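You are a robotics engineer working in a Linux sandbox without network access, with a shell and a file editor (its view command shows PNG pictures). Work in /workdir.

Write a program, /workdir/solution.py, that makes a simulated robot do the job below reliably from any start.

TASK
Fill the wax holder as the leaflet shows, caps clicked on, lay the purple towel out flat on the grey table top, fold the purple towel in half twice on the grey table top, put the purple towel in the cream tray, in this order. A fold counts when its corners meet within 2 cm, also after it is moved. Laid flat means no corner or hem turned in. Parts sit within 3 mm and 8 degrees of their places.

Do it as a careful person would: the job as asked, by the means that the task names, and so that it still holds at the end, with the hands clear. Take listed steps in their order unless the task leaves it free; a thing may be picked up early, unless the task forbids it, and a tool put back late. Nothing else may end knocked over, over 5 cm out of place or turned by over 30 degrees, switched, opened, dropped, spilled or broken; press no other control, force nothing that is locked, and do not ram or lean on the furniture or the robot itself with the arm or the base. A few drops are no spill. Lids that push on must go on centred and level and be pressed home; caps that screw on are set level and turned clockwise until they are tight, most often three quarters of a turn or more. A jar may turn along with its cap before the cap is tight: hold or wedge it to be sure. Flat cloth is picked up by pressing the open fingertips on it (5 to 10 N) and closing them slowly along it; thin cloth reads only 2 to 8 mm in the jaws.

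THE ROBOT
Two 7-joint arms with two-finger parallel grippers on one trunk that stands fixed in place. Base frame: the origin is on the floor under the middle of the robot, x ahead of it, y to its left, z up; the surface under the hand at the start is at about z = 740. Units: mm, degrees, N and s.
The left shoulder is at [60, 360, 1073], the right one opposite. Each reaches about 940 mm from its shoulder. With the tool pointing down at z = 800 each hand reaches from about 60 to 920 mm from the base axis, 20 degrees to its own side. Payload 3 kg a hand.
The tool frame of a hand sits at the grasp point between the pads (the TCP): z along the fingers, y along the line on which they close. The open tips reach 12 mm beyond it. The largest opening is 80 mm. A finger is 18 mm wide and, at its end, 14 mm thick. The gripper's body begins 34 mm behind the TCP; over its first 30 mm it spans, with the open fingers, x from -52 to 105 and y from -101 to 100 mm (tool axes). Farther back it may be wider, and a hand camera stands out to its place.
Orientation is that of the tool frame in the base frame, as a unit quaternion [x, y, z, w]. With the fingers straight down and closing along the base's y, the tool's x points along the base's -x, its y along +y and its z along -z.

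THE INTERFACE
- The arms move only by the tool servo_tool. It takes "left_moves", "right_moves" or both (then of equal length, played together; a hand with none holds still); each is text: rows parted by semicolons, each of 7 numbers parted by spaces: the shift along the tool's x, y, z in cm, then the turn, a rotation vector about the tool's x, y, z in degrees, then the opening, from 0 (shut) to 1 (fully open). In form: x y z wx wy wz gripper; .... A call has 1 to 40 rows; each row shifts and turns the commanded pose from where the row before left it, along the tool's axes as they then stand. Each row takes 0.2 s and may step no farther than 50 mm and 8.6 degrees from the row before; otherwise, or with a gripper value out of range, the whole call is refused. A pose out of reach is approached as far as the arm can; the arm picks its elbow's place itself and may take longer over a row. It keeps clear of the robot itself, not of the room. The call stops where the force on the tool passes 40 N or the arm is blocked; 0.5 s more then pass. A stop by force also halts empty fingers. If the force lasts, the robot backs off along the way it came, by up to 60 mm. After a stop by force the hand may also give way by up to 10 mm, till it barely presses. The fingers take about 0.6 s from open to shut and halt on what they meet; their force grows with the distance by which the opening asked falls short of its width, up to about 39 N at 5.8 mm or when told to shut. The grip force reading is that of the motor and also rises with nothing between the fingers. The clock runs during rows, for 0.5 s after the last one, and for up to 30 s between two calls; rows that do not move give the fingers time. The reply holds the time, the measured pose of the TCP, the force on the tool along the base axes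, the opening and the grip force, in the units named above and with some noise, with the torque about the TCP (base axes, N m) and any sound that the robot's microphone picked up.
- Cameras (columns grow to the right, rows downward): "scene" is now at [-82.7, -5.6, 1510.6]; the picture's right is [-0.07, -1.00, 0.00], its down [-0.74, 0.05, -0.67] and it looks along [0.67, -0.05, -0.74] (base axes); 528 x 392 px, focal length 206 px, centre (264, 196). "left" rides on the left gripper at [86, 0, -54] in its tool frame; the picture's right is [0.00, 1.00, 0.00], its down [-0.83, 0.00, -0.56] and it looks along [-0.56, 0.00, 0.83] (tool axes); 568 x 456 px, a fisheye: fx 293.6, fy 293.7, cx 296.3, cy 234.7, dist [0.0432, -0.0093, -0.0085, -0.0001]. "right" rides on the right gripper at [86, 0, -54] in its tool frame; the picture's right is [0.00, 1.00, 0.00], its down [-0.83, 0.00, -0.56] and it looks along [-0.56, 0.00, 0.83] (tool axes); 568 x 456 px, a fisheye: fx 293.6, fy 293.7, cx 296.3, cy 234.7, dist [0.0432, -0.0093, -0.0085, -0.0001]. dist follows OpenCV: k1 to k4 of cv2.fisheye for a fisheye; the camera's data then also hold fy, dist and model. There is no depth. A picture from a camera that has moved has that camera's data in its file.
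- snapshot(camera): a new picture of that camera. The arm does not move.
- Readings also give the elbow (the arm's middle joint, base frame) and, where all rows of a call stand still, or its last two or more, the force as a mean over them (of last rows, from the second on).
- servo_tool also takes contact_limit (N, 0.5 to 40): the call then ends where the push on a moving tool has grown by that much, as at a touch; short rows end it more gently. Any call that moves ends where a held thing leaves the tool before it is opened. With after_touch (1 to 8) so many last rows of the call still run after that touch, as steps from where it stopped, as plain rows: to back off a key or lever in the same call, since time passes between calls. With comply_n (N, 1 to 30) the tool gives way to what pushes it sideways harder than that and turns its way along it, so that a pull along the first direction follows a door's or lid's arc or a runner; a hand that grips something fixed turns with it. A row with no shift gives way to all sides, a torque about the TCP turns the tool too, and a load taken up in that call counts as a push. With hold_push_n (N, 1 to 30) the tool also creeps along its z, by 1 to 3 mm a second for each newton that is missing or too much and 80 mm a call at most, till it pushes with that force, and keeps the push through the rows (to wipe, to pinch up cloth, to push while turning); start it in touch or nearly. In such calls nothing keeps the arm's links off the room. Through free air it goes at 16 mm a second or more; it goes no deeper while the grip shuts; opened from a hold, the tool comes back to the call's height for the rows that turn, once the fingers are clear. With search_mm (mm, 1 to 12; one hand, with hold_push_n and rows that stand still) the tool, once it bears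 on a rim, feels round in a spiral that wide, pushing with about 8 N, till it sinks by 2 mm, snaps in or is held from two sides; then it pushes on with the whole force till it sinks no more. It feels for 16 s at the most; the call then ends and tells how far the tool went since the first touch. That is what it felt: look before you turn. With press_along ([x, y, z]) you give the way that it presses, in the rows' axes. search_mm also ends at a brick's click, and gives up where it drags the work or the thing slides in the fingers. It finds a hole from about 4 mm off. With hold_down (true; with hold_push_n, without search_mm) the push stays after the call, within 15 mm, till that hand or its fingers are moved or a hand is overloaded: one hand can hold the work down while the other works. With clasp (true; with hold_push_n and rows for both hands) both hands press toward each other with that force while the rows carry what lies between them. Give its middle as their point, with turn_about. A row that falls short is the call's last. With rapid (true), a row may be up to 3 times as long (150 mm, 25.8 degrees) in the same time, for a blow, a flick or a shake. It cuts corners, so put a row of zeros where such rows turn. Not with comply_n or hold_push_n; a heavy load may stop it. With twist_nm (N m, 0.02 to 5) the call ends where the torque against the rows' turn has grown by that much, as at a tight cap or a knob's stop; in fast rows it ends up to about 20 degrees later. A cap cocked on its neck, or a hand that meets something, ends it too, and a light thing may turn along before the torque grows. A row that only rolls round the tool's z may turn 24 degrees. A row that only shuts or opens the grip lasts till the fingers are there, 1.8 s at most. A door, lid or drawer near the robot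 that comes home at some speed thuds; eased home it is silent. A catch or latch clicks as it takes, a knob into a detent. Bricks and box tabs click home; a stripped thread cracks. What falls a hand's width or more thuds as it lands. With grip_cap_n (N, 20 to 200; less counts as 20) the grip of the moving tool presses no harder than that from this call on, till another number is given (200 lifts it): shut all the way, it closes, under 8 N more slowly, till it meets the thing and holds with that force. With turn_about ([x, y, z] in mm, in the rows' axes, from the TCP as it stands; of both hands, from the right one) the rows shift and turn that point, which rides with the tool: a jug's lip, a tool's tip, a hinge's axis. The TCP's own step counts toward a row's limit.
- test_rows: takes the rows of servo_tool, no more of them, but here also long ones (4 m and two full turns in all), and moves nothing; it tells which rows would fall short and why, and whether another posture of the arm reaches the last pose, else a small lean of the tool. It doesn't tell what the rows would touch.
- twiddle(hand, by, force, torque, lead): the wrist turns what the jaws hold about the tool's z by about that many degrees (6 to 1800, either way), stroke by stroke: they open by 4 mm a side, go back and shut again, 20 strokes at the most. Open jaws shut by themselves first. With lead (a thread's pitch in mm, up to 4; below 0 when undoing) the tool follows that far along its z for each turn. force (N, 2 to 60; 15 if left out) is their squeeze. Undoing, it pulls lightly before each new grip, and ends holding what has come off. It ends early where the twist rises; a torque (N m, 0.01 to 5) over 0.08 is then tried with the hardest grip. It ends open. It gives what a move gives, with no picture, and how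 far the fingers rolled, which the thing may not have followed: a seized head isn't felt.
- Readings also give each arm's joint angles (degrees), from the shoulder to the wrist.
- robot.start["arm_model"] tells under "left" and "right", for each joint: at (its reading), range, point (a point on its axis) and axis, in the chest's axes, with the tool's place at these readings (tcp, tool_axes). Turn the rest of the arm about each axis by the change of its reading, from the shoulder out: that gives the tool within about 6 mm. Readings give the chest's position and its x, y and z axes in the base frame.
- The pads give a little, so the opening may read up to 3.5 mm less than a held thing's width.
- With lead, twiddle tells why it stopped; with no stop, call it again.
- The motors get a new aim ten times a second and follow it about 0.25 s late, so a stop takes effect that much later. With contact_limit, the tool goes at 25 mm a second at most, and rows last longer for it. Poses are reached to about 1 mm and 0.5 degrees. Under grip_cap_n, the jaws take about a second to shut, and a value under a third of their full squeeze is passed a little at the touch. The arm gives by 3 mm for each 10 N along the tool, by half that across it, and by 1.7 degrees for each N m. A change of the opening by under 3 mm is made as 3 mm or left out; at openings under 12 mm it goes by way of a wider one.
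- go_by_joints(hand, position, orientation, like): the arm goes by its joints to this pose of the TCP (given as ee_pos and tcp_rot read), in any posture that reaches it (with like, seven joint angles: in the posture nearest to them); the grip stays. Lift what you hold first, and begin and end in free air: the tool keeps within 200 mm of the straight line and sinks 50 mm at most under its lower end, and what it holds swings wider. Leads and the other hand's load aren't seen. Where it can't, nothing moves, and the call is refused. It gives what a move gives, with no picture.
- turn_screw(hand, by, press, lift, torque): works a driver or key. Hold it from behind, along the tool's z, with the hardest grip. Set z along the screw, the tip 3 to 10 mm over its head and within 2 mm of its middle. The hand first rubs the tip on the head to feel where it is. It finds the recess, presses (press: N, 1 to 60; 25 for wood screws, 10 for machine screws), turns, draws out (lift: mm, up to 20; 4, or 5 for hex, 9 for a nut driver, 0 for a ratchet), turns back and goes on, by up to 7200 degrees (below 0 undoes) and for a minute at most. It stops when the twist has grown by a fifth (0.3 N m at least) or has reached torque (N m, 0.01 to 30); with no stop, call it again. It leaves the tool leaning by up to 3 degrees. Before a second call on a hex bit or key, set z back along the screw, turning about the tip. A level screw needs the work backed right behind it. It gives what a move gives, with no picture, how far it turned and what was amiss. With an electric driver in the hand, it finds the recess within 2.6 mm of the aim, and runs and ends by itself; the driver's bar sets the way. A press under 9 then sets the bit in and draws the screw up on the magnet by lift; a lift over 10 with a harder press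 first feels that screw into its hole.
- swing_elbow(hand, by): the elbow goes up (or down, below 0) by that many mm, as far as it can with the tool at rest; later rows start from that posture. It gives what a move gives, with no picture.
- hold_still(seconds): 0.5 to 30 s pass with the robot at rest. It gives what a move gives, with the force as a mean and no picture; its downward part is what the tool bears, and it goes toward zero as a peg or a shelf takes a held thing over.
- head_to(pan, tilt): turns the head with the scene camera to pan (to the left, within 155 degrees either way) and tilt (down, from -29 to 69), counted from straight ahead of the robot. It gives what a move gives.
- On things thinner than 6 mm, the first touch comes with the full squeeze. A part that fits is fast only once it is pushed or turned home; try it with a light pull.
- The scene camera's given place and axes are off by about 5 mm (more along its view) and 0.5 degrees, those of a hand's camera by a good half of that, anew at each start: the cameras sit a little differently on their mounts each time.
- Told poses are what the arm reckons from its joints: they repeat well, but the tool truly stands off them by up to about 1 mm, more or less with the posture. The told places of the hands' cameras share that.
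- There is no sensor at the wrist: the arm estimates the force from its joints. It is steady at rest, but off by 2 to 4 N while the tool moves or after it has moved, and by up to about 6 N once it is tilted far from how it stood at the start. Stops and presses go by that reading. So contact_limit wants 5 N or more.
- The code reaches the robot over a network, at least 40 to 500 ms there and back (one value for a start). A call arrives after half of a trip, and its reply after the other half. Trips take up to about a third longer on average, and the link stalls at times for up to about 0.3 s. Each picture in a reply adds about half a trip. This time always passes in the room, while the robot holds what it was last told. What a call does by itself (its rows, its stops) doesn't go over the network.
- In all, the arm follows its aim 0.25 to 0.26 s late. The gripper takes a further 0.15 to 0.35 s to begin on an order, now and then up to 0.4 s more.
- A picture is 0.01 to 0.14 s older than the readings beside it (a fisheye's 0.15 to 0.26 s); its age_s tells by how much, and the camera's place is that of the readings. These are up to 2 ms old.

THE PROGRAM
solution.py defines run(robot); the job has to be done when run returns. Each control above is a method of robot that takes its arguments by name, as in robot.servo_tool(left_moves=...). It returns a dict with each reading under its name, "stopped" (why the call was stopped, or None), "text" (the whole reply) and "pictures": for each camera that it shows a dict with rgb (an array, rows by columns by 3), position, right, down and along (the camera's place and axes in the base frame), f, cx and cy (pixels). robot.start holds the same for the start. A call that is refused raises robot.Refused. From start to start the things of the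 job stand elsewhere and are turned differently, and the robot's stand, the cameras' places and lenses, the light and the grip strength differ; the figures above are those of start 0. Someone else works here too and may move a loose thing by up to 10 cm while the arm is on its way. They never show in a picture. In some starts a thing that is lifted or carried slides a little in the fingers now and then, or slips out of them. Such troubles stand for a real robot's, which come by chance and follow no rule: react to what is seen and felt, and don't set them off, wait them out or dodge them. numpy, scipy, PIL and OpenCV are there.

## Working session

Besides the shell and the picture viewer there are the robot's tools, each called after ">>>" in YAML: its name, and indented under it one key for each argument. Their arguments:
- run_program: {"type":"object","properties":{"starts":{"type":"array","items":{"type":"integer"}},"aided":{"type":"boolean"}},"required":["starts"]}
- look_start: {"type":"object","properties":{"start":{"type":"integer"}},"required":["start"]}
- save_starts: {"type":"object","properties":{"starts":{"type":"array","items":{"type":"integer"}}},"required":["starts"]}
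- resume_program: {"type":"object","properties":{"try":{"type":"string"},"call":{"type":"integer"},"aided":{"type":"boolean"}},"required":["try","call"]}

Start 0 reads:
time: 0.0
left_ee_pos: [607.0, 313.0, 1016.7]
left_tcp_rot: [0.0, 1.0, 0.0, 0.0]
left_contact_force: [0.0, 0.0, 0.0]
left_ft_torque: [0.0, 0.0, 0.0]
left_grip_width: 80.0
left_gripper_force: 0.1
left_joint angles: [5.1, 3.5, -0.2, 122.6, 0.0, 53.9, 4.9]
left_elbow: [161.1, 351.1, 1382.9]
right_ee_pos: [602.2, -247.6, 1039.4]
right_tcp_rot: [0.0, 1.0, 0.0, 0.0]
right_contact_force: [0.0, 0.0, 0.0]
right_ft_torque: [0.0, 0.0, 0.0]
right_grip_width: 80.0
right_gripper_force: 0.1
right_joint angles: [6.8, 2.9, 5.0, 119.8, -0.3, 57.3, 11.9]
right_elbow: [157.1, -341.1, 1383.9]
chest position: [-0.2, 0.2, 1073.0]
chest axes: [[1.0, -0.0002, 0.0], [0.0002, 1.0, 0.0], [0.0, 0.0, 1.0]]
head pan, tilt: [-4.0, 47.7]
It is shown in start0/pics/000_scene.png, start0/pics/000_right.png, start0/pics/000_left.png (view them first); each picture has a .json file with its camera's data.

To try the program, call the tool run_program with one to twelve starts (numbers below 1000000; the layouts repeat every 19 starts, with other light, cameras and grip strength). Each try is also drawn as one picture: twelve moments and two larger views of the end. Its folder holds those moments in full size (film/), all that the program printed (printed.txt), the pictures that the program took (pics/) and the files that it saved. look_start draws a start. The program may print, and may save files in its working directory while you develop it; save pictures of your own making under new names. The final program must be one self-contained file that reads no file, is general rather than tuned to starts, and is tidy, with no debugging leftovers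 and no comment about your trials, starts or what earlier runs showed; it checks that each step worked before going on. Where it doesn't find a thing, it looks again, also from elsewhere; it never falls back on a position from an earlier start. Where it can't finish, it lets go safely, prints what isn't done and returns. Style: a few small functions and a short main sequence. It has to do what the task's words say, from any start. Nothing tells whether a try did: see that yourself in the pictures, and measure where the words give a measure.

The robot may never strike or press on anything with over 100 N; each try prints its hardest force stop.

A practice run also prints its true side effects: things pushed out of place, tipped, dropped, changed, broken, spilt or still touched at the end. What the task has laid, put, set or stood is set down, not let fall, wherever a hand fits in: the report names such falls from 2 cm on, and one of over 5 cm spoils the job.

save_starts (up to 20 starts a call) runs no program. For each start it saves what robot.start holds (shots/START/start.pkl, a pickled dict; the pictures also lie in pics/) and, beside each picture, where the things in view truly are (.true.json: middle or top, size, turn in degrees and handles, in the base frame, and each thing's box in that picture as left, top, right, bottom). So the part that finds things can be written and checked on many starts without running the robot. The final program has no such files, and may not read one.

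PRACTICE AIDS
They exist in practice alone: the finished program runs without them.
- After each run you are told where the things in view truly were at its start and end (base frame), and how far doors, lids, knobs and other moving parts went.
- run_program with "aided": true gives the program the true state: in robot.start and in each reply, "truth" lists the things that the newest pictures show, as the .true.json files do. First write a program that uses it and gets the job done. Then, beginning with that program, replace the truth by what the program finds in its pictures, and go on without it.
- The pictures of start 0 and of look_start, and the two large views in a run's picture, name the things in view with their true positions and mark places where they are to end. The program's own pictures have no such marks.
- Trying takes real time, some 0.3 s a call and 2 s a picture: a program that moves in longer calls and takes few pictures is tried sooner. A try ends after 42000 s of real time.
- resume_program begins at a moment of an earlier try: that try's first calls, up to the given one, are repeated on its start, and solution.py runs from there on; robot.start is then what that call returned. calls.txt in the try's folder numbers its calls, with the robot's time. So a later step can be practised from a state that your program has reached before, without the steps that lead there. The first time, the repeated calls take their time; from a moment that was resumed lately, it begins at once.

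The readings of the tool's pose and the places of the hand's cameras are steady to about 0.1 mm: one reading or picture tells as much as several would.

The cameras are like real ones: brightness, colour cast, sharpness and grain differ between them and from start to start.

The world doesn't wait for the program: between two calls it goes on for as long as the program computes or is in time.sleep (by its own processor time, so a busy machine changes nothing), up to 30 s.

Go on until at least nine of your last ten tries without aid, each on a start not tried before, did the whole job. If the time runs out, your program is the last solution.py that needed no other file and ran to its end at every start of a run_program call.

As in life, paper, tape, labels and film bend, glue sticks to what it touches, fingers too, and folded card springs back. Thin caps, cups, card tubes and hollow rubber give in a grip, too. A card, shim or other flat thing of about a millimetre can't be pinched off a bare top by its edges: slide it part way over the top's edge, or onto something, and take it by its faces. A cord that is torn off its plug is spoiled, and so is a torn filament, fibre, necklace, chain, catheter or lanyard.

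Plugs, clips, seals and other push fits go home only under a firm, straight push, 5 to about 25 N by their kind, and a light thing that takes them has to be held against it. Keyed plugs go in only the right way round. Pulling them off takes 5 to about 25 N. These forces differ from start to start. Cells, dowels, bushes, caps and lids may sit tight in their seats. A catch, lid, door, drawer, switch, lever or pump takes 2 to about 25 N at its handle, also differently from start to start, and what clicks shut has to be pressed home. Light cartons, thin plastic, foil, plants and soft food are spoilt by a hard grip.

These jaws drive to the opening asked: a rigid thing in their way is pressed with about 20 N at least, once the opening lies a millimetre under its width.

```bash
cd /workdir; ls -laR . | head -50; for f in start0/pics/*.json; do echo $f; cat $f; echo; done; nproc; free -g; python3 -V; python3 -c "import numpy, scipy, cv2, PIL; print(numpy.__version__, scipy.__version__, cv2.__version__, PIL.__version__)"; pip list 2>/dev/null
```

```text
.:
total 16
drwxr-xr-x  4 agent agent 4096 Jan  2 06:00 .
drwxr-xr-x 22 root  root  4096 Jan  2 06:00 ..
drwxr-xr-x  2 agent agent 4096 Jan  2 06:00 pics
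drwxr-xr-x  3 agent agent 4096 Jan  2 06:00 start0

./pics:
total 8
drwxr-xr-x 2 agent agent 4096 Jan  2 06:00 .
drwxr-xr-x 4 agent agent 4096 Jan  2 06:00 ..

./start0:
total 12
drwxr-xr-x 3 agent agent 4096 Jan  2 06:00 .
drwxr-xr-x 4 agent agent 4096 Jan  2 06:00 ..
drwxr-xr-x 2 agent agent 4096 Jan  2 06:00 pics

./start0/pics:
total 900
drwxr-xr-x 2 agent agent   4096 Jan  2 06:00 .
drwxr-xr-x 3 agent agent   4096 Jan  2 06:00 ..
-rw-r--r-- 1 agent agent    269 Jan  1  1970 000_left.json
-rw-r--r-- 1 agent agent 288259 Jan  1  1970 000_left.png
-rw-r--r-- 1 agent agent    274 Jan  1  1970 000_right.json
-rw-r--r-- 1 agent agent 286206 Jan  1  1970 000_right.png
-rw-r--r-- 1 agent agent    196 Jan  1  1970 000_scene.json
-rw-r--r-- 1 agent agent 323498 Jan  1  1970 000_scene.png
start0/pics/000_left.json
{"position": [520.3, 314.0, 1070.6], "right": [-0.0, 1.0, -0.0013], "down": [0.8275, 0.0007, 0.5615], "along": [0.5615, -0.001, -0.8275], "f": 293.6, "cx": 296.3, "cy": 234.7, "fy": 293.7, "dist": [0.0432, -0.0093, -0.0085, -0.0001], "model": "fisheye", "age_s": 0.223}
start0/pics/000_right.json
{"position": [515.4, -247.7, 1094.1], "right": [-0.0003, 1.0, -0.0012], "down": [0.8282, 0.0009, 0.5604], "along": [0.5604, -0.0009, -0.8282], "f": 293.6, "cx": 296.3, "cy": 234.7, "fy": 293.7, "dist": [0.0432, -0.0093, -0.0085, -0.0001], "model": "fisheye", "age_s": 0.229}
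start0/pics/000_scene.json
{"position": [-82.7, -5.6, 1510.6], "right": [-0.0697, -0.9976, 0.0], "down": [-0.7383, 0.0516, -0.6725], "along": [0.6709, -0.0469, -0.7401], "f": 206.0, "cx": 264.0, "cy": 196.0, "age_s": 0.123}
2
               total        used        free      shared  buff/cache   available
Mem:               3           0           3           0           0           3
Swap:              0           0           0
Python 3.13.15
2.3.5 1.16.1 4.12.0 12.3.0
```

View /workdir/start0/pics/000_scene.png

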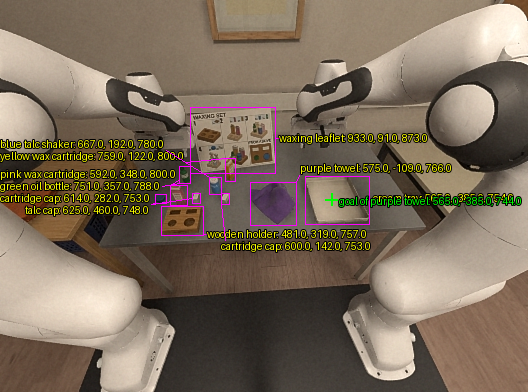

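View /workdir/start0/pics/000_right.png

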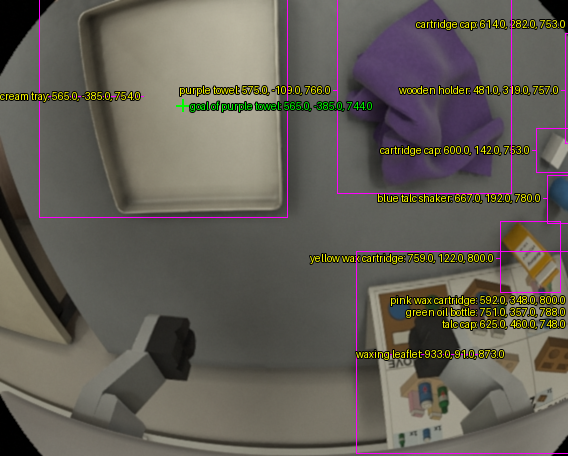

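View /workdir/start0/pics/000_left.png

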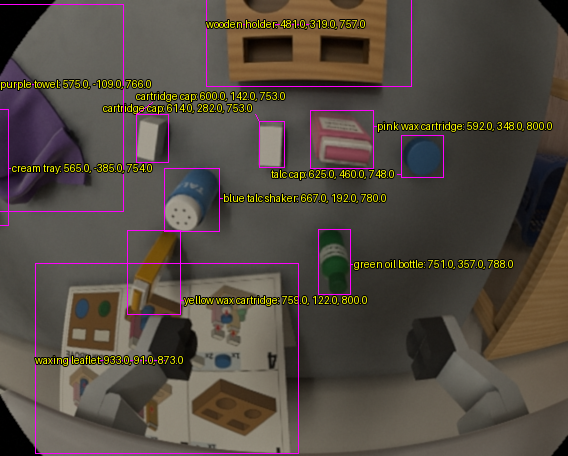

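>>> save_starts:
  starts: [0,1,2,3,4,5,6,7,8,9,10,11,12,13,14,15,16,17,18]

```text
shots/0: start.pkl, pics/000_scene.true.json, pics/000_right.true.json, pics/000_left.true.json
shots/1: start.pkl, pics/000_scene.true.json, pics/000_right.true.json, pics/000_left.true.json
shots/2: start.pkl, pics/000_scene.true.json, pics/000_right.true.json, pics/000_left.true.json
shots/3: start.pkl, pics/000_scene.true.json, pics/000_right.true.json, pics/000_left.true.json
shots/4: start.pkl, pics/000_scene.true.json, pics/000_right.true.json, pics/000_left.true.json
shots/5: start.pkl, pics/000_scene.true.json, pics/000_right.true.json, pics/000_left.true.json
shots/6: start.pkl, pics/000_scene.true.json, pics/000_right.true.json, pics/000_left.true.json
shots/7: start.pkl, pics/000_scene.true.json, pics/000_right.true.json, pics/000_left.true.json
shots/8: start.pkl, pics/000_scene.true.json, pics/000_right.true.json, pics/000_left.true.json
shots/9: start.pkl, pics/000_scene.true.json, pics/000_right.true.json, pics/000_left.true.json
shots/10: start.pkl, pics/000_scene.true.json, pics/000_right.true.json, pics/000_left.true.json
shots/11: start.pkl, pics/000_scene.true.json, pics/000_right.true.json, pics/000_left.true.json
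shots/12: start.pkl, pics/000_scene.true.json, pics/000_right.true.json, pics/000_left.true.json
shots/13: start.pkl, pics/000_scene.true.json, pics/000_right.true.json, pics/000_left.true.json
shots/14: start.pkl, pics/000_scene.true.json, pics/000_right.true.json, pics/000_left.true.json
shots/15: start.pkl, pics/000_scene.true.json, pics/000_right.true.json, pics/000_left.true.json
shots/16: start.pkl, pics/000_scene.true.json, pics/000_right.true.json, pics/000_left.true.json
shots/17: start.pkl, pics/000_scene.true.json, pics/000_right.true.json, pics/000_left.true.json
shots/18: start.pkl, pics/000_scene.true.json, pics/000_right.true.json, pics/000_left.true.json
```

```bash
cd /workdir; ls -R shots/0; cat shots/0/pics/000_scene.true.json; echo; python3 -c "
import pickle
d=pickle.load(open('shots/0/start.pkl','rb'))
for k,v in d.items():
    if k=='pictures':
        for c,p in v.items(): print(c,{a:(b if a!='rgb' else b.shape) for a,b in p.items()})
    else: print(repr(k),v)
"
```

```text
shots/0:
pics
start.pkl

shots/0/pics:
000_left.json
000_left.png
000_left.true.json
000_right.json
000_right.png
000_right.true.json
000_scene.json
000_scene.png
000_scene.true.json
{"time_s": 0.0, "things": [{"name": "wooden holder", "centre": [481.0, 319.0, 757.0], "size": [148.0, 124.0, 34.0], "yaw": -90.0, "tilt": 0, "foot_top_z": [740.0, 774.0], "box": [161, 206, 203, 235]}, {"name": "yellow wax cartridge", "centre": [759.0, 122.0, 800.0], "size": [44.0, 23.0, 120.0], "yaw": 152.0, "tilt": 0, "foot_top_z": [740.0, 860.0], "box": [225, 158, 235, 181]}, {"name": "pink wax cartridge", "centre": [592.0, 348.0, 800.0], "size": [44.0, 23.0, 120.0], "yaw": -95.0, "tilt": 0, "foot_top_z": [740.0, 860.0], "box": [170, 185, 187, 205]}, {"name": "green oil bottle", "centre": [751.0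, 357.0, 788.0], "size": [34.0, 34.0, 96.0], "yaw": -103.0, "tilt": 0, "foot_top_z": [740.0, 836.0], "box": [179, 166, 190, 183]}, {"name": "blue talc shaker", "centre": [667.0, 192.0, 780.0], "size": [44.0, 44.0, 81.0], "yaw": 85.0, "tilt": 0, "foot_top_z": [740.0, 821.0], "box": [209, 177, 221, 194]}, {"name": "cartridge cap", "centre": [614.0, 282.0, 753.0], "size": [44.0, 23.0, 26.0], "yaw": -4.0, "tilt": 0, "foot_top_z": [740.0, 766.0], "box": [192, 193, 200, 203]}, {"name": "cartridge cap", "centre": [600.0, 142.0, 753.0], "size": [44.0, 23.0, 26.0], "yaw": -19.0, "tilt": 0, "foot_top_z": [740.0, 766.0], "box": [221, 193, 229, 204]}, {"name": "talc cap", "centre": [625.0, 460.0, 748.0], "size": [44.0, 44.0, 17.0], "yaw": -159.0, "tilt": 0, "foot_top_z": [740.0, 757.0], "box": [155, 194, 166, 203]}, {"name": "purple towel", "centre": [575.0, -109.0, 766.0], "corners": [[671.0, -133.0, 756.0], [653.0, 21.0, 756.0], [438.0, -98.0, 744.0], [531.0, -189.0, 771.0]], "top_z": 827.0, "own_corners": [[517.0, -181.0, 743.0], [609.0, -105.0, 742.0], [653.0, 21.0, 756.0], [438.0, -98.0, 744.0]], "lies_open": 0.27, "box": [250, 182, 296, 225]}, {"name": "grey table top", "top": [760.0, -50.0, 740.0], "size": [1380.0, 730.0], "yaw": -90.0}, {"name": "cream tray inside", "top": [565.0, -385.0, 744.0], "size": [229.0, 269.0], "yaw": -90.0}, {"name": "cream tray", "centre": [565.0, -385.0, 754.0], "size": [235.0, 275.0, 28.0], "yaw": -90.0, "tilt": 0, "foot_top_z": [740.0, 768.0], "box": [305, 176, 369, 224]}, {"name": "waxing leaflet", "centre": [933.0, 91.0, 873.0], "size": [420.0, 193.0, 265.0], "yaw": -82.0, "tilt": 0, "foot_top_z": [740.0, 1005.0], "box": [190, 107, 275, 173]}]}
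'stopped' None
'text' time: 0.0
left_ee_pos: [607.0, 313.0, 1016.7]
left_tcp_rot: [0.0, 1.0, 0.0, 0.0]
left_contact_force: [0.0, 0.0, 0.0]
left_ft_torque: [0.0, 0.0, 0.0]
left_grip_width: 80.0
left_gripper_force: 0.1
left_joint angles: [5.1, 3.5, -0.2, 122.6, 0.0, 53.9, 4.9]
left_elbow: [161.1, 351.1, 1382.9]
right_ee_pos: [602.2, -247.6, 1039.4]
right_tcp_rot: [0.0, 1.0, 0.0, 0.0]
right_contact_force: [0.0, 0.0, 0.0]
right_ft_torque: [0.0, 0.0, 0.0]
right_grip_width: 80.0
right_gripper_force: 0.1
right_joint angles: [6.8, 2.9, 5.0, 119.8, -0.3, 57.3, 11.9]
right_elbow: [157.1, -341.1, 1383.9]
chest position: [-0.2, 0.2, 1073.0]
chest axes: [[1.0, -0.0002, 0.0], [0.0002, 1.0, 0.0], [0.0, 0.0, 1.0]]
head pan, tilt: [-4.0, 47.7]
'time' 0.0
'left_ee_pos' [607.0, 313.0, 1016.7]
'left_tcp_rot' [0.0, 1.0, 0.0, 0.0]
'left_contact_force' [0.0, 0.0, 0.0]
'left_ft_torque' [0.0, 0.0, 0.0]
'left_grip_width' 80.0
'left_gripper_force' 0.1
'left_joint angles' [5.1, 3.5, -0.2, 122.6, 0.0, 53.9, 4.9]
'left_elbow' [161.1, 351.1, 1382.9]
'right_ee_pos' [602.2, -247.6, 1039.4]
'right_tcp_rot' [0.0, 1.0, 0.0, 0.0]
'right_contact_force' [0.0, 0.0, 0.0]
'right_ft_torque' [0.0, 0.0, 0.0]
'right_grip_width' 80.0
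'right_gripper_force' 0.1
'right_joint angles' [6.8, 2.9, 5.0, 119.8, -0.3, 57.3, 11.9]
'right_elbow' [157.1, -341.1, 1383.9]
'chest position' [-0.2, 0.2, 1073.0]
'chest axes' [[1.0, -0.0002, 0.0], [0.0002, 1.0, 0.0], [0.0, 0.0, 1.0]]
'head pan, tilt' [-4.0, 47.7]
scene {'position': array([ -82.7,   -5.6, 1510.6]), 'right': array([-0.0697, -0.9976,  0.    ]), 'down': array([-0.7383,  0.0516, -0.6725]), 'along': array([ 0.6709, -0.0469, -0.7401]), 'f': 206.0, 'cx': 264.0, 'cy': 196.0, 'age_s': 0.123, 'rgb': (392, 528, 3)}
right {'position': array([ 515.4, -247.7, 1094.1]), 'right': array([-3.0e-04,  1.0e+00, -1.2e-03]), 'down': array([0.8282, 0.0009, 0.5604]), 'along': array([ 0.5604, -0.0009, -0.8282]), 'f': 293.6, 'cx': 296.3, 'cy': 234.7, 'fy': 293.7, 'dist': array([ 0.0432, -0.0093, -0.0085, -0.0001]), 'model': 'fisheye', 'age_s': 0.229, 'rgb': (456, 568, 3)}
left {'position': array([ 520.3,  314. , 1070.6]), 'right': array([-0.    ,  1.    , -0.0013]), 'down': array([8.275e-01, 7.000e-04, 5.615e-01]), 'along': array([ 0.5615, -0.001 , -0.8275]), 'f': 293.6, 'cx': 296.3, 'cy': 234.7, 'fy': 293.7, 'dist': array([ 0.0432, -0.0093, -0.0085, -0.0001]), 'model': 'fisheye', 'age_s': 0.223, 'rgb': (456, 568, 3)}
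'arm_model' {'left': {'at': [5.06, 3.5, -0.17, 122.6, 0.02, 53.87, 4.88], 'range': [[-164.0, 164.0], [-99.0, 99.0], [-164.0, 164.0], [6.0, 174.0], [-164.0, 164.0], [-33.0, 179.0], [-209.0, 119.0]], 'point': [[60.0, 360.0, 0.0], [60.0, 360.0, 0.0], [79.2, 358.3, 315.4], [161.3, 351.3, 310.4], [518.8, 320.7, 150.7], [518.8, 320.7, 150.7], [606.6, 313.2, 43.8]], 'axis': [[0.0, 0.0, -1.0], [0.0882, 0.9961, 0.0], [-0.0609, 0.0054, -0.9981], [0.0852, 0.9964, 0.0002], [-0.805, 0.0687, 0.5893], [0.085, 0.9964, -0.0002], [-0.0005, 0.0002, 1.0]], 'slides': [False, False, False, False, False, False, False], 'tcp': [606.6, 313.2, -56.2], 'tool_axes': [[-1.0, -0.0001, -0.0005], [-0.0001, 1.0, -0.0002], [0.0005, -0.0002, -1.0]]}, 'right': {'at': [6.75, 2.91, 5.03, 119.83, -0.31, 57.31, 11.92], 'range': [[-164.0, 164.0], [-99.0, 99.0], [-164.0, 164.0], [6.0, 174.0], [-164.0, 164.0], [-33.0, 179.0], [-209.0, 119.0]], 'point': [[60.0, -360.0, 0.0], [60.0, -360.0, 0.0], [75.9, -358.1, 315.6], [156.6, -341.3, 311.4], [516.4, -265.6, 173.2], [516.4, -265.6, 173.2], [602.4, -247.5, 66.1]], 'axis': [[0.0, 0.0, 1.0], [-0.1176, 0.9931, 0.0], [0.0504, 0.006, 0.9987], [-0.2041, 0.9789, 0.0045], [0.823, 0.174, -0.5407], [-0.207, 0.9783, -0.0002], [-0.0007, -0.0003, -1.0]], 'slides': [False, False, False, False, False, False, False], 'tcp': [602.3, -247.5, -33.9], 'tool_axes': [[-1.0, -0.0004, 0.0007], [-0.0004, 1.0, -0.0003], [-0.0007, -0.0003, -1.0]]}}
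```

```bash
cd /workdir; mkdir -p dev; cat > dev/m1.py <<'E'
import pickle, json, numpy as np, cv2
from PIL import Image
for s in range(19):
    t=json.load(open(f'shots/{s}/pics/000_scene.true.json'))
    d=pickle.load(open(f'shots/{s}/start.pkl','rb'))
    print('---',s, d['left_ee_pos'], d['right_ee_pos'], d['head pan, tilt'], d['chest position'], d['pictures']['scene']['f'], d['pictures']['left']['f'])
    for o in t['things']:
        print('   ',o['name'],o.get('centre',o.get('top')),o.get('size'),o.get('yaw'),o.get('tilt',''),o.get('own_corners',''),o.get('lies_open',''),o.get('top_z',''))
ims=[]
for s in range(19):
    d=pickle.load(open(f'shots/{s}/start.pkl','rb'))
    im=d['pictures']['scene']['rgb'][80:270,120:420]
    im=cv2.resize(im,None,fx=2,fy=2,interpolation=cv2.INTER_CUBIC)
    cv2.putText(im,str(s),(5,20),0,0.7,(255,255,0),2)
    ims.append(im)
ims.append(ims[0]*0)
for k in range(0,20,10):
    g=ims[k:k+10]+[ims[0]*0]*2
    Image.fromarray(np.vstack([np.hstack(g[i:i+3]) for i in range(0,12,3)])).save(f'dev/sc{k}.png')
E
python3 dev/m1.py
```

```text
--- 0 [607.0, 313.0, 1016.7] [602.2, -247.6, 1039.4] [-4.0, 47.7] [-0.2, 0.2, 1073.0] 206.0 293.6
    wooden holder [481.0, 319.0, 757.0] [148.0, 124.0, 34.0] -90.0 0   
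    yellow wax cartridge [759.0, 122.0, 800.0] [44.0, 23.0, 120.0] 152.0 0   
    pink wax cartridge [592.0, 348.0, 800.0] [44.0, 23.0, 120.0] -95.0 0   
    green oil bottle [751.0, 357.0, 788.0] [34.0, 34.0, 96.0] -103.0 0   
    blue talc shaker [667.0, 192.0, 780.0] [44.0, 44.0, 81.0] 85.0 0   
    cartridge cap [614.0, 282.0, 753.0] [44.0, 23.0, 26.0] -4.0 0   
    cartridge cap [600.0, 142.0, 753.0] [44.0, 23.0, 26.0] -19.0 0   
    talc cap [625.0, 460.0, 748.0] [44.0, 44.0, 17.0] -159.0 0   
    purple towel [575.0, -109.0, 766.0] None None  [[517.0, -181.0, 743.0], [609.0, -105.0, 742.0], [653.0, 21.0, 756.0], [438.0, -98.0, 744.0]] 0.27 827.0
    grey table top [760.0, -50.0, 740.0] [1380.0, 730.0] -90.0    
    cream tray inside [565.0, -385.0, 744.0] [229.0, 269.0] -90.0    
    cream tray [565.0, -385.0, 754.0] [235.0, 275.0, 28.0] -90.0 0   
    waxing leaflet [933.0, 91.0, 873.0] [420.0, 193.0, 265.0] -82.0 0   
--- 1 [528.1, 349.7, 1055.8] [624.4, -206.9, 1116.8] [-0.7, 43.8] [-0.0, 0.1, 1073.0] 241.5 293.6
    wooden holder [591.0, 407.0, 757.0] [148.0, 124.0, 34.0] 95.0 0   
    yellow wax cartridge [832.0, 237.0, 800.0] [44.0, 23.0, 120.0] -114.0 0   
    pink wax cartridge [695.0, 198.0, 800.0] [44.0, 23.0, 120.0] -141.0 0   
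    green oil bottle [686.0, 539.0, 788.0] [34.0, 34.0, 96.0] -173.0 0   
    blue talc shaker [603.0, 151.0, 780.0] [44.0, 44.0, 81.0] 142.0 0   
    cartridge cap [750.0, 394.0, 753.0] [44.0, 23.0, 26.0] 105.0 0   
    cartridge cap [776.0, 322.0, 753.0] [44.0, 23.0, 26.0] -27.0 0   
    talc cap [920.0, 232.0, 748.0] [44.0, 44.0, 17.0] 107.0 0   
    purple towel [679.0, -7.0, 767.0] None None  [[595.0, -49.0, 743.0], [712.0, -18.0, 744.0], [817.0, 75.0, 755.0], [561.0, 55.0, 745.0]] 0.28 818.0
    grey table top [860.0, 0.0, 740.0] [1380.0, 730.0] -90.0    
    cream tray inside [665.0, -335.0, 744.0] [229.0, 269.0] -90.0    
    cream tray [665.0, -335.0, 754.0] [235.0, 275.0, 28.0] -90.0 0   
--- 2 [576.3, 336.8, 1118.0] [581.9, -146.2, 1115.9] [-1.9, 57.9] [0.0, 0.1, 1073.0] 244.6 293.6
    wooden holder [316.0, 310.0, 757.0] [148.0, 124.0, 34.0] -102.0 0   
    yellow wax cartridge [580.0, 12.0, 800.0] [44.0, 23.0, 120.0] -19.0 0   
    pink wax cartridge [520.0, 346.0, 800.0] [44.0, 23.0, 120.0] 45.0 0   
    green oil bottle [302.0, 458.0, 788.0] [34.0, 34.0, 96.0] 22.0 0   
    blue talc shaker [502.0, 137.0, 780.0] [44.0, 44.0, 81.0] 127.0 0   
    cartridge cap [447.0, 420.0, 753.0] [44.0, 23.0, 26.0] -33.0 0   
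    cartridge cap [296.0, 116.0, 753.0] [44.0, 23.0, 26.0] -75.0 0   
    talc cap [617.0, 130.0, 748.0] [44.0, 44.0, 17.0] -87.0 0   
    purple towel [391.0, -99.0, 769.0] None None  [[330.0, -164.0, 743.0], [423.0, -90.0, 743.0], [477.0, 33.0, 752.0], [260.0, -73.0, 750.0]] 0.26 830.0
    grey table top [560.0, -50.0, 740.0] [1380.0, 730.0] -90.0    
    cream tray inside [365.0, -385.0, 744.0] [229.0, 269.0] -90.0    
    waxing leaflet [789.0, 75.0, 873.0] [420.0, 193.0, 265.0] -94.0 0   
--- 3 [547.7, 325.4, 1104.5] [561.2, -104.9, 1107.1] [0.5, 42.1] [0.1, 0.0, 1073.0] 270.8 293.6
    wooden holder [683.0, 332.0, 757.0] [148.0, 124.0, 34.0] 180.0 0   
    yellow wax cartridge [648.0, 213.0, 800.0] [44.0, 23.0, 120.0] 64.0 0   
    pink wax cartridge [575.0, 416.0, 800.0] [44.0, 23.0, 120.0] 74.0 0   
    green oil bottle [639.0, 540.0, 788.0] [34.0, 34.0, 96.0] -2.0 0   
    blue talc shaker [744.0, 202.0, 780.0] [44.0, 44.0, 81.0] -41.0 0   
    cartridge cap [826.0, 215.0, 753.0] [44.0, 23.0, 26.0] -140.0 0   
    cartridge cap [563.0, 169.0, 753.0] [44.0, 23.0, 26.0] -81.0 0   
    talc cap [824.0, 387.0, 748.0] [44.0, 44.0, 17.0] 146.0 0   
    purple towel [628.0, -24.0, 770.0] None None  [[558.0, -80.0, 743.0], [665.0, -28.0, 744.0], [741.0, 82.0, 754.0], [500.0, 17.0, 744.0]] 0.27 833.0
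    grey table top [810.0, 0.0, 740.0] [1380.0, 730.0] -90.0    
    cream tray inside [615.0, -335.0, 744.0] [229.0, 269.0] -90.0    
    cream tray [615.0, -335.0, 754.0] [235.0, 275.0, 28.0] -90.0 0   
--- 4 [562.4, 243.6, 1092.8] [638.1, -239.6, 1046.1] [2.7, 46.2] [0.0, -0.1, 1073.0] 197.1 293.6
    wooden holder [592.0, 266.0, 757.0] [148.0, 124.0, 34.0] 142.0 0   
    yellow wax cartridge [572.0, 105.0, 800.0] [44.0, 23.0, 120.0] -87.0 0   
    pink wax cartridge [636.0, 99.0, 800.0] [44.0, 23.0, 120.0] -173.0 0   
    green oil bottle [639.0, 435.0, 788.0] [34.0, 34.0, 96.0] 152.0 0   
    blue talc shaker [881.0, 86.0, 780.0] [44.0, 44.0, 81.0] -55.0 0   
    cartridge cap [744.0, 124.0, 753.0] [44.0, 23.0, 26.0] 27.0 0   
    cartridge cap [737.0, 258.0, 753.0] [44.0, 23.0, 26.0] -62.0 0   
    talc cap [808.0, 297.0, 748.0] [44.0, 44.0, 17.0] 152.0 0   
    purple towel [643.0, -114.0, 770.0] None None  [[589.0, -187.0, 743.0], [670.0, -99.0, 743.0], [703.0, 32.0, 756.0], [521.0, -140.0, 743.0]] 0.25 820.0
    grey table top [810.0, -100.0, 740.0] [1380.0, 730.0] -90.0    
    cream tray inside [615.0, -435.0, 744.0] [229.0, 269.0] -90.0    
    cream tray [615.0, -435.0, 754.0] [235.0, 275.0, 28.0] -90.0 0   
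--- 5 [659.2, 196.5, 1055.7] [594.3, -252.4, 1064.6] [-3.7, 50.6] [0.1, -0.1, 1072.9] 200.4 293.6
    wooden holder [491.0, 291.0, 757.0] [148.0, 124.0, 34.0] -64.0 0   
    yellow wax cartridge [608.0, 157.0, 800.0] [44.0, 23.0, 120.0] -6.0 0   
    pink wax cartridge [742.0, 61.0, 800.0] [44.0, 23.0, 120.0] -97.0 0   
    green oil bottle [549.0, 69.0, 788.0] [34.0, 34.0, 96.0] 17.0 0   
    blue talc shaker [415.0, 141.0, 780.0] [44.0, 44.0, 81.0] -137.0 0   
    cartridge cap [674.0, 78.0, 753.0] [44.0, 23.0, 26.0] -85.0 0   
    cartridge cap [629.0, 361.0, 753.0] [44.0, 23.0, 26.0] 85.0 0   
    talc cap [809.0, 328.0, 748.0] [44.0, 44.0, 17.0] -159.0 0   
    purple towel [550.0, -185.0, 767.0] None None  [[502.0, -264.0, 743.0], [585.0, -186.0, 743.0], [636.0, -62.0, 755.0], [418.0, -161.0, 745.0]] 0.26 821.0
    grey table top [710.0, -150.0, 740.0] [1380.0, 730.0] -90.0    
    cream tray inside [515.0, -485.0, 744.0] [229.0, 269.0] -90.0    
    waxing leaflet [907.0, -22.0, 873.0] [420.0, 193.0, 265.0] -90.0 0   
    cream tray [515.0, -485.0, 754.0] [235.0, 275.0, 28.0] -90.0 0   
--- 6 [467.7, 393.5, 1077.8] [634.8, -33.6, 1046.6] [3.9, 52.7] [-0.0, -0.0, 1073.1] 213.9 293.6
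    wooden holder [366.0, 387.0, 757.0] [148.0, 124.0, 34.0] -90.0 0   
    yellow wax cartridge [550.0, 378.0, 800.0] [44.0, 23.0, 120.0] 96.0 0   
    pink wax cartridge [376.0, 239.0, 800.0] [44.0, 23.0, 120.0] 179.0 0   
    green oil bottle [644.0, 166.0, 788.0] [34.0, 34.0, 96.0] 165.0 0   
    blue talc shaker [367.0, 534.0, 780.0] [44.0, 44.0, 81.0] 45.0 0   
    cartridge cap [543.0, 235.0, 753.0] [44.0, 23.0, 26.0] -35.0 0   
    cartridge cap [698.0, 281.0, 753.0] [44.0, 23.0, 26.0] 116.0 0   
    talc cap [543.0, 552.0, 748.0] [44.0, 44.0, 17.0] 67.0 0   
    purple towel [467.0, 20.0, 770.0] None None  [[388.0, -28.0, 743.0], [499.0, 10.0, 744.0], [585.0, 123.0, 756.0], [338.0, 65.0, 746.0]] 0.26 829.0
    grey table top [660.0, 50.0, 740.0] [1380.0, 730.0] -90.0    
    cream tray inside [465.0, -285.0, 744.0] [229.0, 269.0] -90.0    
    waxing leaflet [859.0, 170.0, 873.0] [420.0, 193.0, 265.0] -88.0 0   
    cream tray [465.0, -285.0, 754.0] [235.0, 275.0, 28.0] -90.0 0   
--- 7 [518.7, 369.1, 1098.6] [563.8, -216.5, 1034.3] [1.8, 51.4] [0.0, -0.1, 1072.9] 223.4 293.6
    wooden holder [638.0, 472.0, 757.0] [148.0, 124.0, 34.0] -167.0 0   
    yellow wax cartridge [511.0, 270.0, 800.0] [44.0, 23.0, 120.0] -77.0 0   
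    pink wax cartridge [659.0, 192.0, 800.0] [44.0, 23.0, 120.0] -125.0 0   
    green oil bottle [852.0, 309.0, 788.0] [34.0, 34.0, 96.0] -42.0 0   
    blue talc shaker [593.0, 312.0, 780.0] [44.0, 44.0, 81.0] 118.0 0   
    cartridge cap [702.0, 127.0, 753.0] [44.0, 23.0, 26.0] -168.0 0   
    cartridge cap [799.0, 241.0, 753.0] [44.0, 23.0, 26.0] -105.0 0   
    talc cap [775.0, 166.0, 748.0] [44.0, 44.0, 17.0] 130.0 0   
    purple towel [713.0, -76.0, 768.0] None None  [[629.0, -116.0, 743.0], [746.0, -85.0, 743.0], [847.0, 23.0, 748.0], [601.0, -16.0, 745.0]] 0.27 825.0
    grey table top [860.0, -50.0, 740.0] [1380.0, 730.0] -90.0    
    cream tray inside [665.0, -385.0, 744.0] [229.0, 269.0] -90.0    
    cream tray [665.0, -385.0, 754.0] [235.0, 275.0, 28.0] -90.0 0   
--- 8 [470.0, 233.0, 1040.9] [540.2, -122.8, 1050.4] [5.2, 43.2] [0.1, 0.1, 1073.2] 216.0 293.6
    wooden holder [625.0, 269.0, 757.0] [148.0, 124.0, 34.0] 163.0 0   
    yellow wax cartridge [762.0, 199.0, 800.0] [44.0, 23.0, 120.0] 17.0 0   
    pink wax cartridge [770.0, 124.0, 800.0] [44.0, 23.0, 120.0] 64.0 0   
    green oil bottle [787.0, 475.0, 788.0] [34.0, 34.0, 96.0] -71.0 0   
    blue talc shaker [633.0, 405.0, 780.0] [44.0, 44.0, 81.0] 47.0 0   
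    cartridge cap [747.0, 306.0, 753.0] [44.0, 23.0, 26.0] 80.0 0   
    cartridge cap [918.0, 273.0, 753.0] [44.0, 23.0, 26.0] 3.0 0   
    talc cap [586.0, 77.0, 748.0] [44.0, 44.0, 17.0] 122.0 0   
    purple towel [681.0, -72.0, 769.0] None None  [[637.0, -151.0, 743.0], [716.0, -71.0, 743.0], [747.0, 62.0, 754.0], [556.0, -68.0, 744.0]] 0.25 828.0
    grey table top [860.0, -50.0, 740.0] [1380.0, 730.0] -90.0    
    cream tray inside [665.0, -385.0, 744.0] [229.0, 269.0] -90.0    
    cream tray [665.0, -385.0, 754.0] [235.0, 275.0, 28.0] -90.0 0   
--- 9 [564.4, 374.8, 1090.2] [628.9, -138.7, 1081.0] [0.0, 45.5] [-0.2, -0.0, 1073.0] 216.1 293.6
    wooden holder [532.0, 317.0, 757.0] [148.0, 124.0, 34.0] -85.0 0   
    yellow wax cartridge [759.0, 289.0, 800.0] [44.0, 23.0, 120.0] 142.0 0   
    pink wax cartridge [768.0, 413.0, 800.0] [44.0, 23.0, 120.0] 97.0 0   
    green oil bottle [670.0, 381.0, 788.0] [34.0, 34.0, 96.0] -42.0 0   
    blue talc shaker [837.0, 435.0, 780.0] [44.0, 44.0, 81.0] 13.0 0   
    cartridge cap [742.0, 218.0, 753.0] [44.0, 23.0, 26.0] 90.0 0   
    cartridge cap [592.0, 473.0, 753.0] [44.0, 23.0, 26.0] 45.0 0   
    talc cap [677.0, 279.0, 748.0] [44.0, 44.0, 17.0] 131.0 0   
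    purple towel [645.0, -55.0, 768.0] None None  [[603.0, -133.0, 743.0], [667.0, -35.0, 744.0], [689.0, 87.0, 756.0], [513.0, -77.0, 743.0]] 0.25 820.0
    grey table top [810.0, 0.0, 740.0] [1380.0, 730.0] -90.0    
    cream tray inside [615.0, -335.0, 744.0] [229.0, 269.0] -90.0    
    cream tray [615.0, -335.0, 754.0] [235.0, 275.0, 28.0] -90.0 0   
--- 10 [630.2, 270.9, 1105.9] [478.8, -203.6, 1059.4] [-0.1, 47.4] [-0.1, -0.2, 1073.0] 211.2 293.6
    wooden holder [466.0, 228.0, 757.0] [148.0, 124.0, 34.0] -91.0 0   
    yellow wax cartridge [664.0, 169.0, 800.0] [44.0, 23.0, 120.0] 115.0 0   
    pink wax cartridge [787.0, -27.0, 800.0] [44.0, 23.0, 120.0] 60.0 0   
    green oil bottle [708.0, 306.0, 788.0] [34.0, 34.0, 96.0] 12.0 0   
    blue talc shaker [788.0, 180.0, 780.0] [44.0, 44.0, 81.0] 107.0 0   
    cartridge cap [775.0, 341.0, 753.0] [44.0, 23.0, 26.0] 7.0 0   
    cartridge cap [634.0, 371.0, 753.0] [44.0, 23.0, 26.0] -155.0 0   
    talc cap [796.0, 106.0, 748.0] [44.0, 44.0, 17.0] 49.0 0   
    purple towel [630.0, -112.0, 767.0] None None  [[560.0, -167.0, 743.0], [664.0, -111.0, 743.0], [730.0, 3.0, 754.0], [501.0, -79.0, 743.0]] 0.25 811.0
    grey table top [760.0, -100.0, 740.0] [1380.0, 730.0] -90.0    
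    cream tray inside [565.0, -435.0, 744.0] [229.0, 269.0] -90.0    
    cream tray [565.0, -435.0, 754.0] [235.0, 275.0, 28.0] -90.0 0   
--- 11 [541.0, 388.5, 1101.7] [526.8, -109.2, 1052.3] [-2.5, 45.6] [-0.2, -0.0, 1072.9] 228.6 293.6
    wooden holder [577.0, 380.0, 757.0] [148.0, 124.0, 34.0] 74.0 0   
    yellow wax cartridge [858.0, 294.0, 800.0] [44.0, 23.0, 120.0] -14.0 0   
    pink wax cartridge [631.0, 234.0, 800.0] [44.0, 23.0, 120.0] 77.0 0   
    green oil bottle [624.0, 553.0, 788.0] [34.0, 34.0, 96.0] 77.0 0   
    blue talc shaker [530.0, 542.0, 780.0] [44.0, 44.0, 81.0] -76.0 0   
    cartridge cap [865.0, 204.0, 753.0] [44.0, 23.0, 26.0] 161.0 0   
    cartridge cap [693.0, 381.0, 753.0] [44.0, 23.0, 26.0] 106.0 0   
    talc cap [780.0, 394.0, 748.0] [44.0, 44.0, 17.0] -166.0 0   
    purple towel [600.0, 13.0, 767.0] None None  [[545.0, -63.0, 743.0], [637.0, 16.0, 742.0], [686.0, 141.0, 756.0], [466.0, 31.0, 745.0]] 0.27 823.0
    grey table top [810.0, 50.0, 740.0] [1380.0, 730.0] -90.0    
    cream tray inside [615.0, -285.0, 744.0] [229.0, 269.0] -90.0    
    cream tray [615.0, -285.0, 754.0] [235.0, 275.0, 28.0] -90.0 0   
--- 12 [572.8, 285.8, 1088.8] [564.8, -128.0, 1053.6] [-3.0, 49.7] [-0.0, 0.2, 1073.0] 198.7 293.6
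    wooden holder [448.0, 165.0, 757.0] [148.0, 124.0, 34.0] -1.0 0   
    yellow wax cartridge [567.0, 313.0, 800.0] [44.0, 23.0, 120.0] -175.0 0   
    pink wax cartridge [760.0, 365.0, 800.0] [44.0, 23.0, 120.0] -33.0 0   
    green oil bottle [639.0, 441.0, 788.0] [34.0, 34.0, 96.0] -133.0 0   
    blue talc shaker [692.0, 276.0, 780.0] [44.0, 44.0, 81.0] -173.0 0   
    cartridge cap [809.0, 297.0, 753.0] [44.0, 23.0, 26.0] 166.0 0   
    cartridge cap [625.0, 125.0, 753.0] [44.0, 23.0, 26.0] -76.0 0   
    talc cap [446.0, 298.0, 748.0] [44.0, 44.0, 17.0] 98.0 0   
    purple towel [500.0, -66.0, 769.0] None None  [[436.0, -130.0, 743.0], [536.0, -70.0, 744.0], [603.0, 44.0, 754.0], [366.0, -45.0, 743.0]] 0.27 826.0
    grey table top [660.0, -50.0, 740.0] [1380.0, 730.0] -90.0    
    cream tray inside [465.0, -385.0, 744.0] [229.0, 269.0] -90.0    
    waxing leaflet [808.0, 13.0, 873.0] [420.0, 193.0, 265.0] -91.0 0   
    cream tray [465.0, -385.0, 754.0] [235.0, 275.0, 28.0] -90.0 0   
--- 13 [569.2, 250.4, 1081.5] [553.8, -270.4, 1031.2] [2.7, 47.1] [0.0, -0.2, 1072.9] 262.8 293.6
    wooden holder [492.0, 270.0, 757.0] [148.0, 124.0, 34.0] -67.0 0   
    yellow wax cartridge [788.0, 397.0, 800.0] [44.0, 23.0, 120.0] 38.0 0   
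    pink wax cartridge [626.0, 200.0, 800.0] [44.0, 23.0, 120.0] -89.0 0   
    green oil bottle [683.0, 386.0, 788.0] [34.0, 34.0, 96.0] 30.0 0   
    blue talc shaker [759.0, 37.0, 780.0] [44.0, 44.0, 81.0] -96.0 0   
    cartridge cap [618.0, 69.0, 753.0] [44.0, 23.0, 26.0] 160.0 0   
    cartridge cap [684.0, 127.0, 753.0] [44.0, 23.0, 26.0] -116.0 0   
    talc cap [700.0, 275.0, 748.0] [44.0, 44.0, 17.0] 158.0 0   
    purple towel [587.0, -129.0, 770.0] None None  [[518.0, -179.0, 743.0], [623.0, -124.0, 744.0], [696.0, -17.0, 757.0], [454.0, -90.0, 744.0]] 0.26 831.0
    grey table top [760.0, -100.0, 740.0] [1380.0, 730.0] -90.0    
    cream tray inside [565.0, -435.0, 744.0] [229.0, 269.0] -90.0    
    cream tray [565.0, -435.0, 754.0] [235.0, 275.0, 28.0] -90.0 0   
--- 14 [512.7, 261.4, 1028.7] [633.6, -225.9, 1034.7] [-0.2, 45.5] [0.1, 0.2, 1073.0] 225.0 293.6
    wooden holder [586.0, 277.0, 757.0] [148.0, 124.0, 34.0] 114.0 0   
    yellow wax cartridge [762.0, 263.0, 800.0] [44.0, 23.0, 120.0] -47.0 0   
    pink wax cartridge [824.0, 202.0, 800.0] [44.0, 23.0, 120.0] -55.0 0   
    green oil bottle [738.0, 435.0, 788.0] [34.0, 34.0, 96.0] -162.0 0   
    blue talc shaker [825.0, 86.0, 780.0] [44.0, 44.0, 81.0] 164.0 0   
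    cartridge cap [727.0, 370.0, 753.0] [44.0, 23.0, 26.0] -108.0 0   
    cartridge cap [829.0, 363.0, 753.0] [44.0, 23.0, 26.0] 154.0 0   
    talc cap [831.0, 450.0, 748.0] [44.0, 44.0, 17.0] -161.0 0   
    purple towel [686.0, -42.0, 771.0] None None  [[611.0, -93.0, 743.0], [719.0, -42.0, 744.0], [796.0, 65.0, 756.0], [555.0, -4.0, 745.0]] 0.26 835.0
    grey table top [810.0, 0.0, 740.0] [1380.0, 730.0] -90.0    
    cream tray inside [615.0, -335.0, 744.0] [229.0, 269.0] -90.0    
    cream tray [615.0, -335.0, 754.0] [235.0, 275.0, 28.0] -90.0 0   
--- 15 [464.3, 426.4, 1041.4] [405.7, -62.3, 1092.8] [-0.3, 49.4] [0.0, -0.0, 1073.0] 261.6 293.6
    wooden holder [488.0, 534.0, 757.0] [148.0, 124.0, 34.0] 6.0 0   
    yellow wax cartridge [601.0, 156.0, 800.0] [44.0, 23.0, 120.0] 95.0 0   
    pink wax cartridge [708.0, 178.0, 800.0] [44.0, 23.0, 120.0] -56.0 0   
    green oil bottle [731.0, 299.0, 788.0] [34.0, 34.0, 96.0] -90.0 0   
    blue talc shaker [507.0, 294.0, 780.0] [44.0, 44.0, 81.0] -31.0 0   
    cartridge cap [448.0, 148.0, 753.0] [44.0, 23.0, 26.0] 111.0 0   
    cartridge cap [724.0, 395.0, 753.0] [44.0, 23.0, 26.0] 7.0 0   
    talc cap [371.0, 171.0, 748.0] [44.0, 44.0, 17.0] 47.0 0   
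    purple towel [548.0, -29.0, 771.0] None None  [[477.0, -81.0, 743.0], [580.0, -27.0, 744.0], [652.0, 86.0, 756.0], [416.0, -2.0, 743.0]] 0.25 831.0
    grey table top [660.0, 0.0, 740.0] [1380.0, 730.0] -90.0    
    cream tray inside [465.0, -335.0, 744.0] [229.0, 269.0] -90.0    
    cream tray [465.0, -335.0, 754.0] [235.0, 275.0, 28.0] -90.0 0   
--- 16 [474.3, 239.3, 1058.0] [513.7, -156.6, 1067.9] [0.7, 47.5] [0.2, -0.0, 1072.9] 224.9 293.6
    wooden holder [491.0, 331.0, 757.0] [148.0, 124.0, 34.0] -71.0 0   
    yellow wax cartridge [765.0, -27.0, 800.0] [44.0, 23.0, 120.0] -46.0 0   
    pink wax cartridge [678.0, 119.0, 800.0] [44.0, 23.0, 120.0] 151.0 0   
    green oil bottle [637.0, 177.0, 788.0] [34.0, 34.0, 96.0] -101.0 0   
    blue talc shaker [662.0, 259.0, 780.0] [44.0, 44.0, 81.0] 113.0 0   
    cartridge cap [716.0, 429.0, 753.0] [44.0, 23.0, 26.0] -41.0 0   
    cartridge cap [477.0, -1.0, 753.0] [44.0, 23.0, 26.0] -114.0 0   
    talc cap [708.0, 345.0, 748.0] [44.0, 44.0, 17.0] -82.0 0   
    purple towel [600.0, -143.0, 770.0] None None  [[540.0, -206.0, 743.0], [637.0, -144.0, 744.0], [697.0, -21.0, 756.0], [467.0, -140.0, 745.0]] 0.26 825.0
    grey table top [760.0, -100.0, 740.0] [1380.0, 730.0] -90.0    
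    cream tray inside [565.0, -435.0, 744.0] [229.0, 269.0] -90.0    
    cream tray [565.0, -435.0, 754.0] [235.0, 275.0, 28.0] -90.0 0   
--- 17 [406.7, 325.7, 1111.7] [406.9, -54.4, 1072.7] [2.9, 49.9] [0.2, -0.1, 1073.0] 205.0 293.6
    wooden holder [390.0, 395.0, 757.0] [148.0, 124.0, 34.0] -79.0 0   
    yellow wax cartridge [565.0, 429.0, 800.0] [44.0, 23.0, 120.0] 37.0 0   
    pink wax cartridge [734.0, 272.0, 800.0] [44.0, 23.0, 120.0] 18.0 0   
    green oil bottle [482.0, 533.0, 788.0] [34.0, 34.0, 96.0] 157.0 0   
    blue talc shaker [638.0, 353.0, 780.0] [44.0, 44.0, 81.0] -110.0 0   
    cartridge cap [445.0, 213.0, 753.0] [44.0, 23.0, 26.0] 32.0 0   
    cartridge cap [586.0, 519.0, 753.0] [44.0, 23.0, 26.0] 112.0 0   
    talc cap [606.0, 244.0, 748.0] [44.0, 44.0, 17.0] 23.0 0   
    purple towel [434.0, 56.0, 768.0] None None  [[367.0, 1.0, 743.0], [471.0, 55.0, 743.0], [543.0, 165.0, 755.0], [302.0, 89.0, 743.0]] 0.26 825.0
    grey table top [660.0, 50.0, 740.0] [1380.0, 730.0] -90.0    
    cream tray inside [465.0, -285.0, 744.0] [229.0, 269.0] -90.0    
    cream tray [465.0, -285.0, 754.0] [235.0, 275.0, 28.0] -90.0 0   
--- 18 [444.2, 267.9, 1098.9] [406.0, -63.2, 1113.4] [-1.4, 47.8] [0.0, 0.1, 1073.1] 200.1 293.6
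    wooden holder [529.0, 262.0, 757.0] [148.0, 124.0, 34.0] -86.0 0   
    yellow wax cartridge [725.0, 295.0, 800.0] [44.0, 23.0, 120.0] 51.0 0   
    pink wax cartridge [637.0, 276.0, 800.0] [44.0, 23.0, 120.0] 171.0 0   
    green oil bottle [719.0, 203.0, 788.0] [34.0, 34.0, 96.0] -92.0 0   
    blue talc shaker [617.0, 386.0, 780.0] [44.0, 44.0, 81.0] 29.0 0   
    cartridge cap [560.0, 499.0, 753.0] [44.0, 23.0, 26.0] 79.0 0   
    cartridge cap [807.0, 380.0, 753.0] [44.0, 23.0, 26.0] 153.0 0   
    talc cap [819.0, 246.0, 748.0] [44.0, 44.0, 17.0] 23.0 0   
    purple towel [665.0, -8.0, 770.0] None None  [[600.0, -74.0, 743.0], [696.0, -10.0, 743.0], [758.0, 114.0, 756.0], [535.0, 13.0, 747.0]] 0.26 833.0
    grey table top [810.0, 0.0, 740.0] [1380.0, 730.0] -90.0    
    cream tray inside [615.0, -335.0, 744.0] [229.0, 269.0] -90.0    
```

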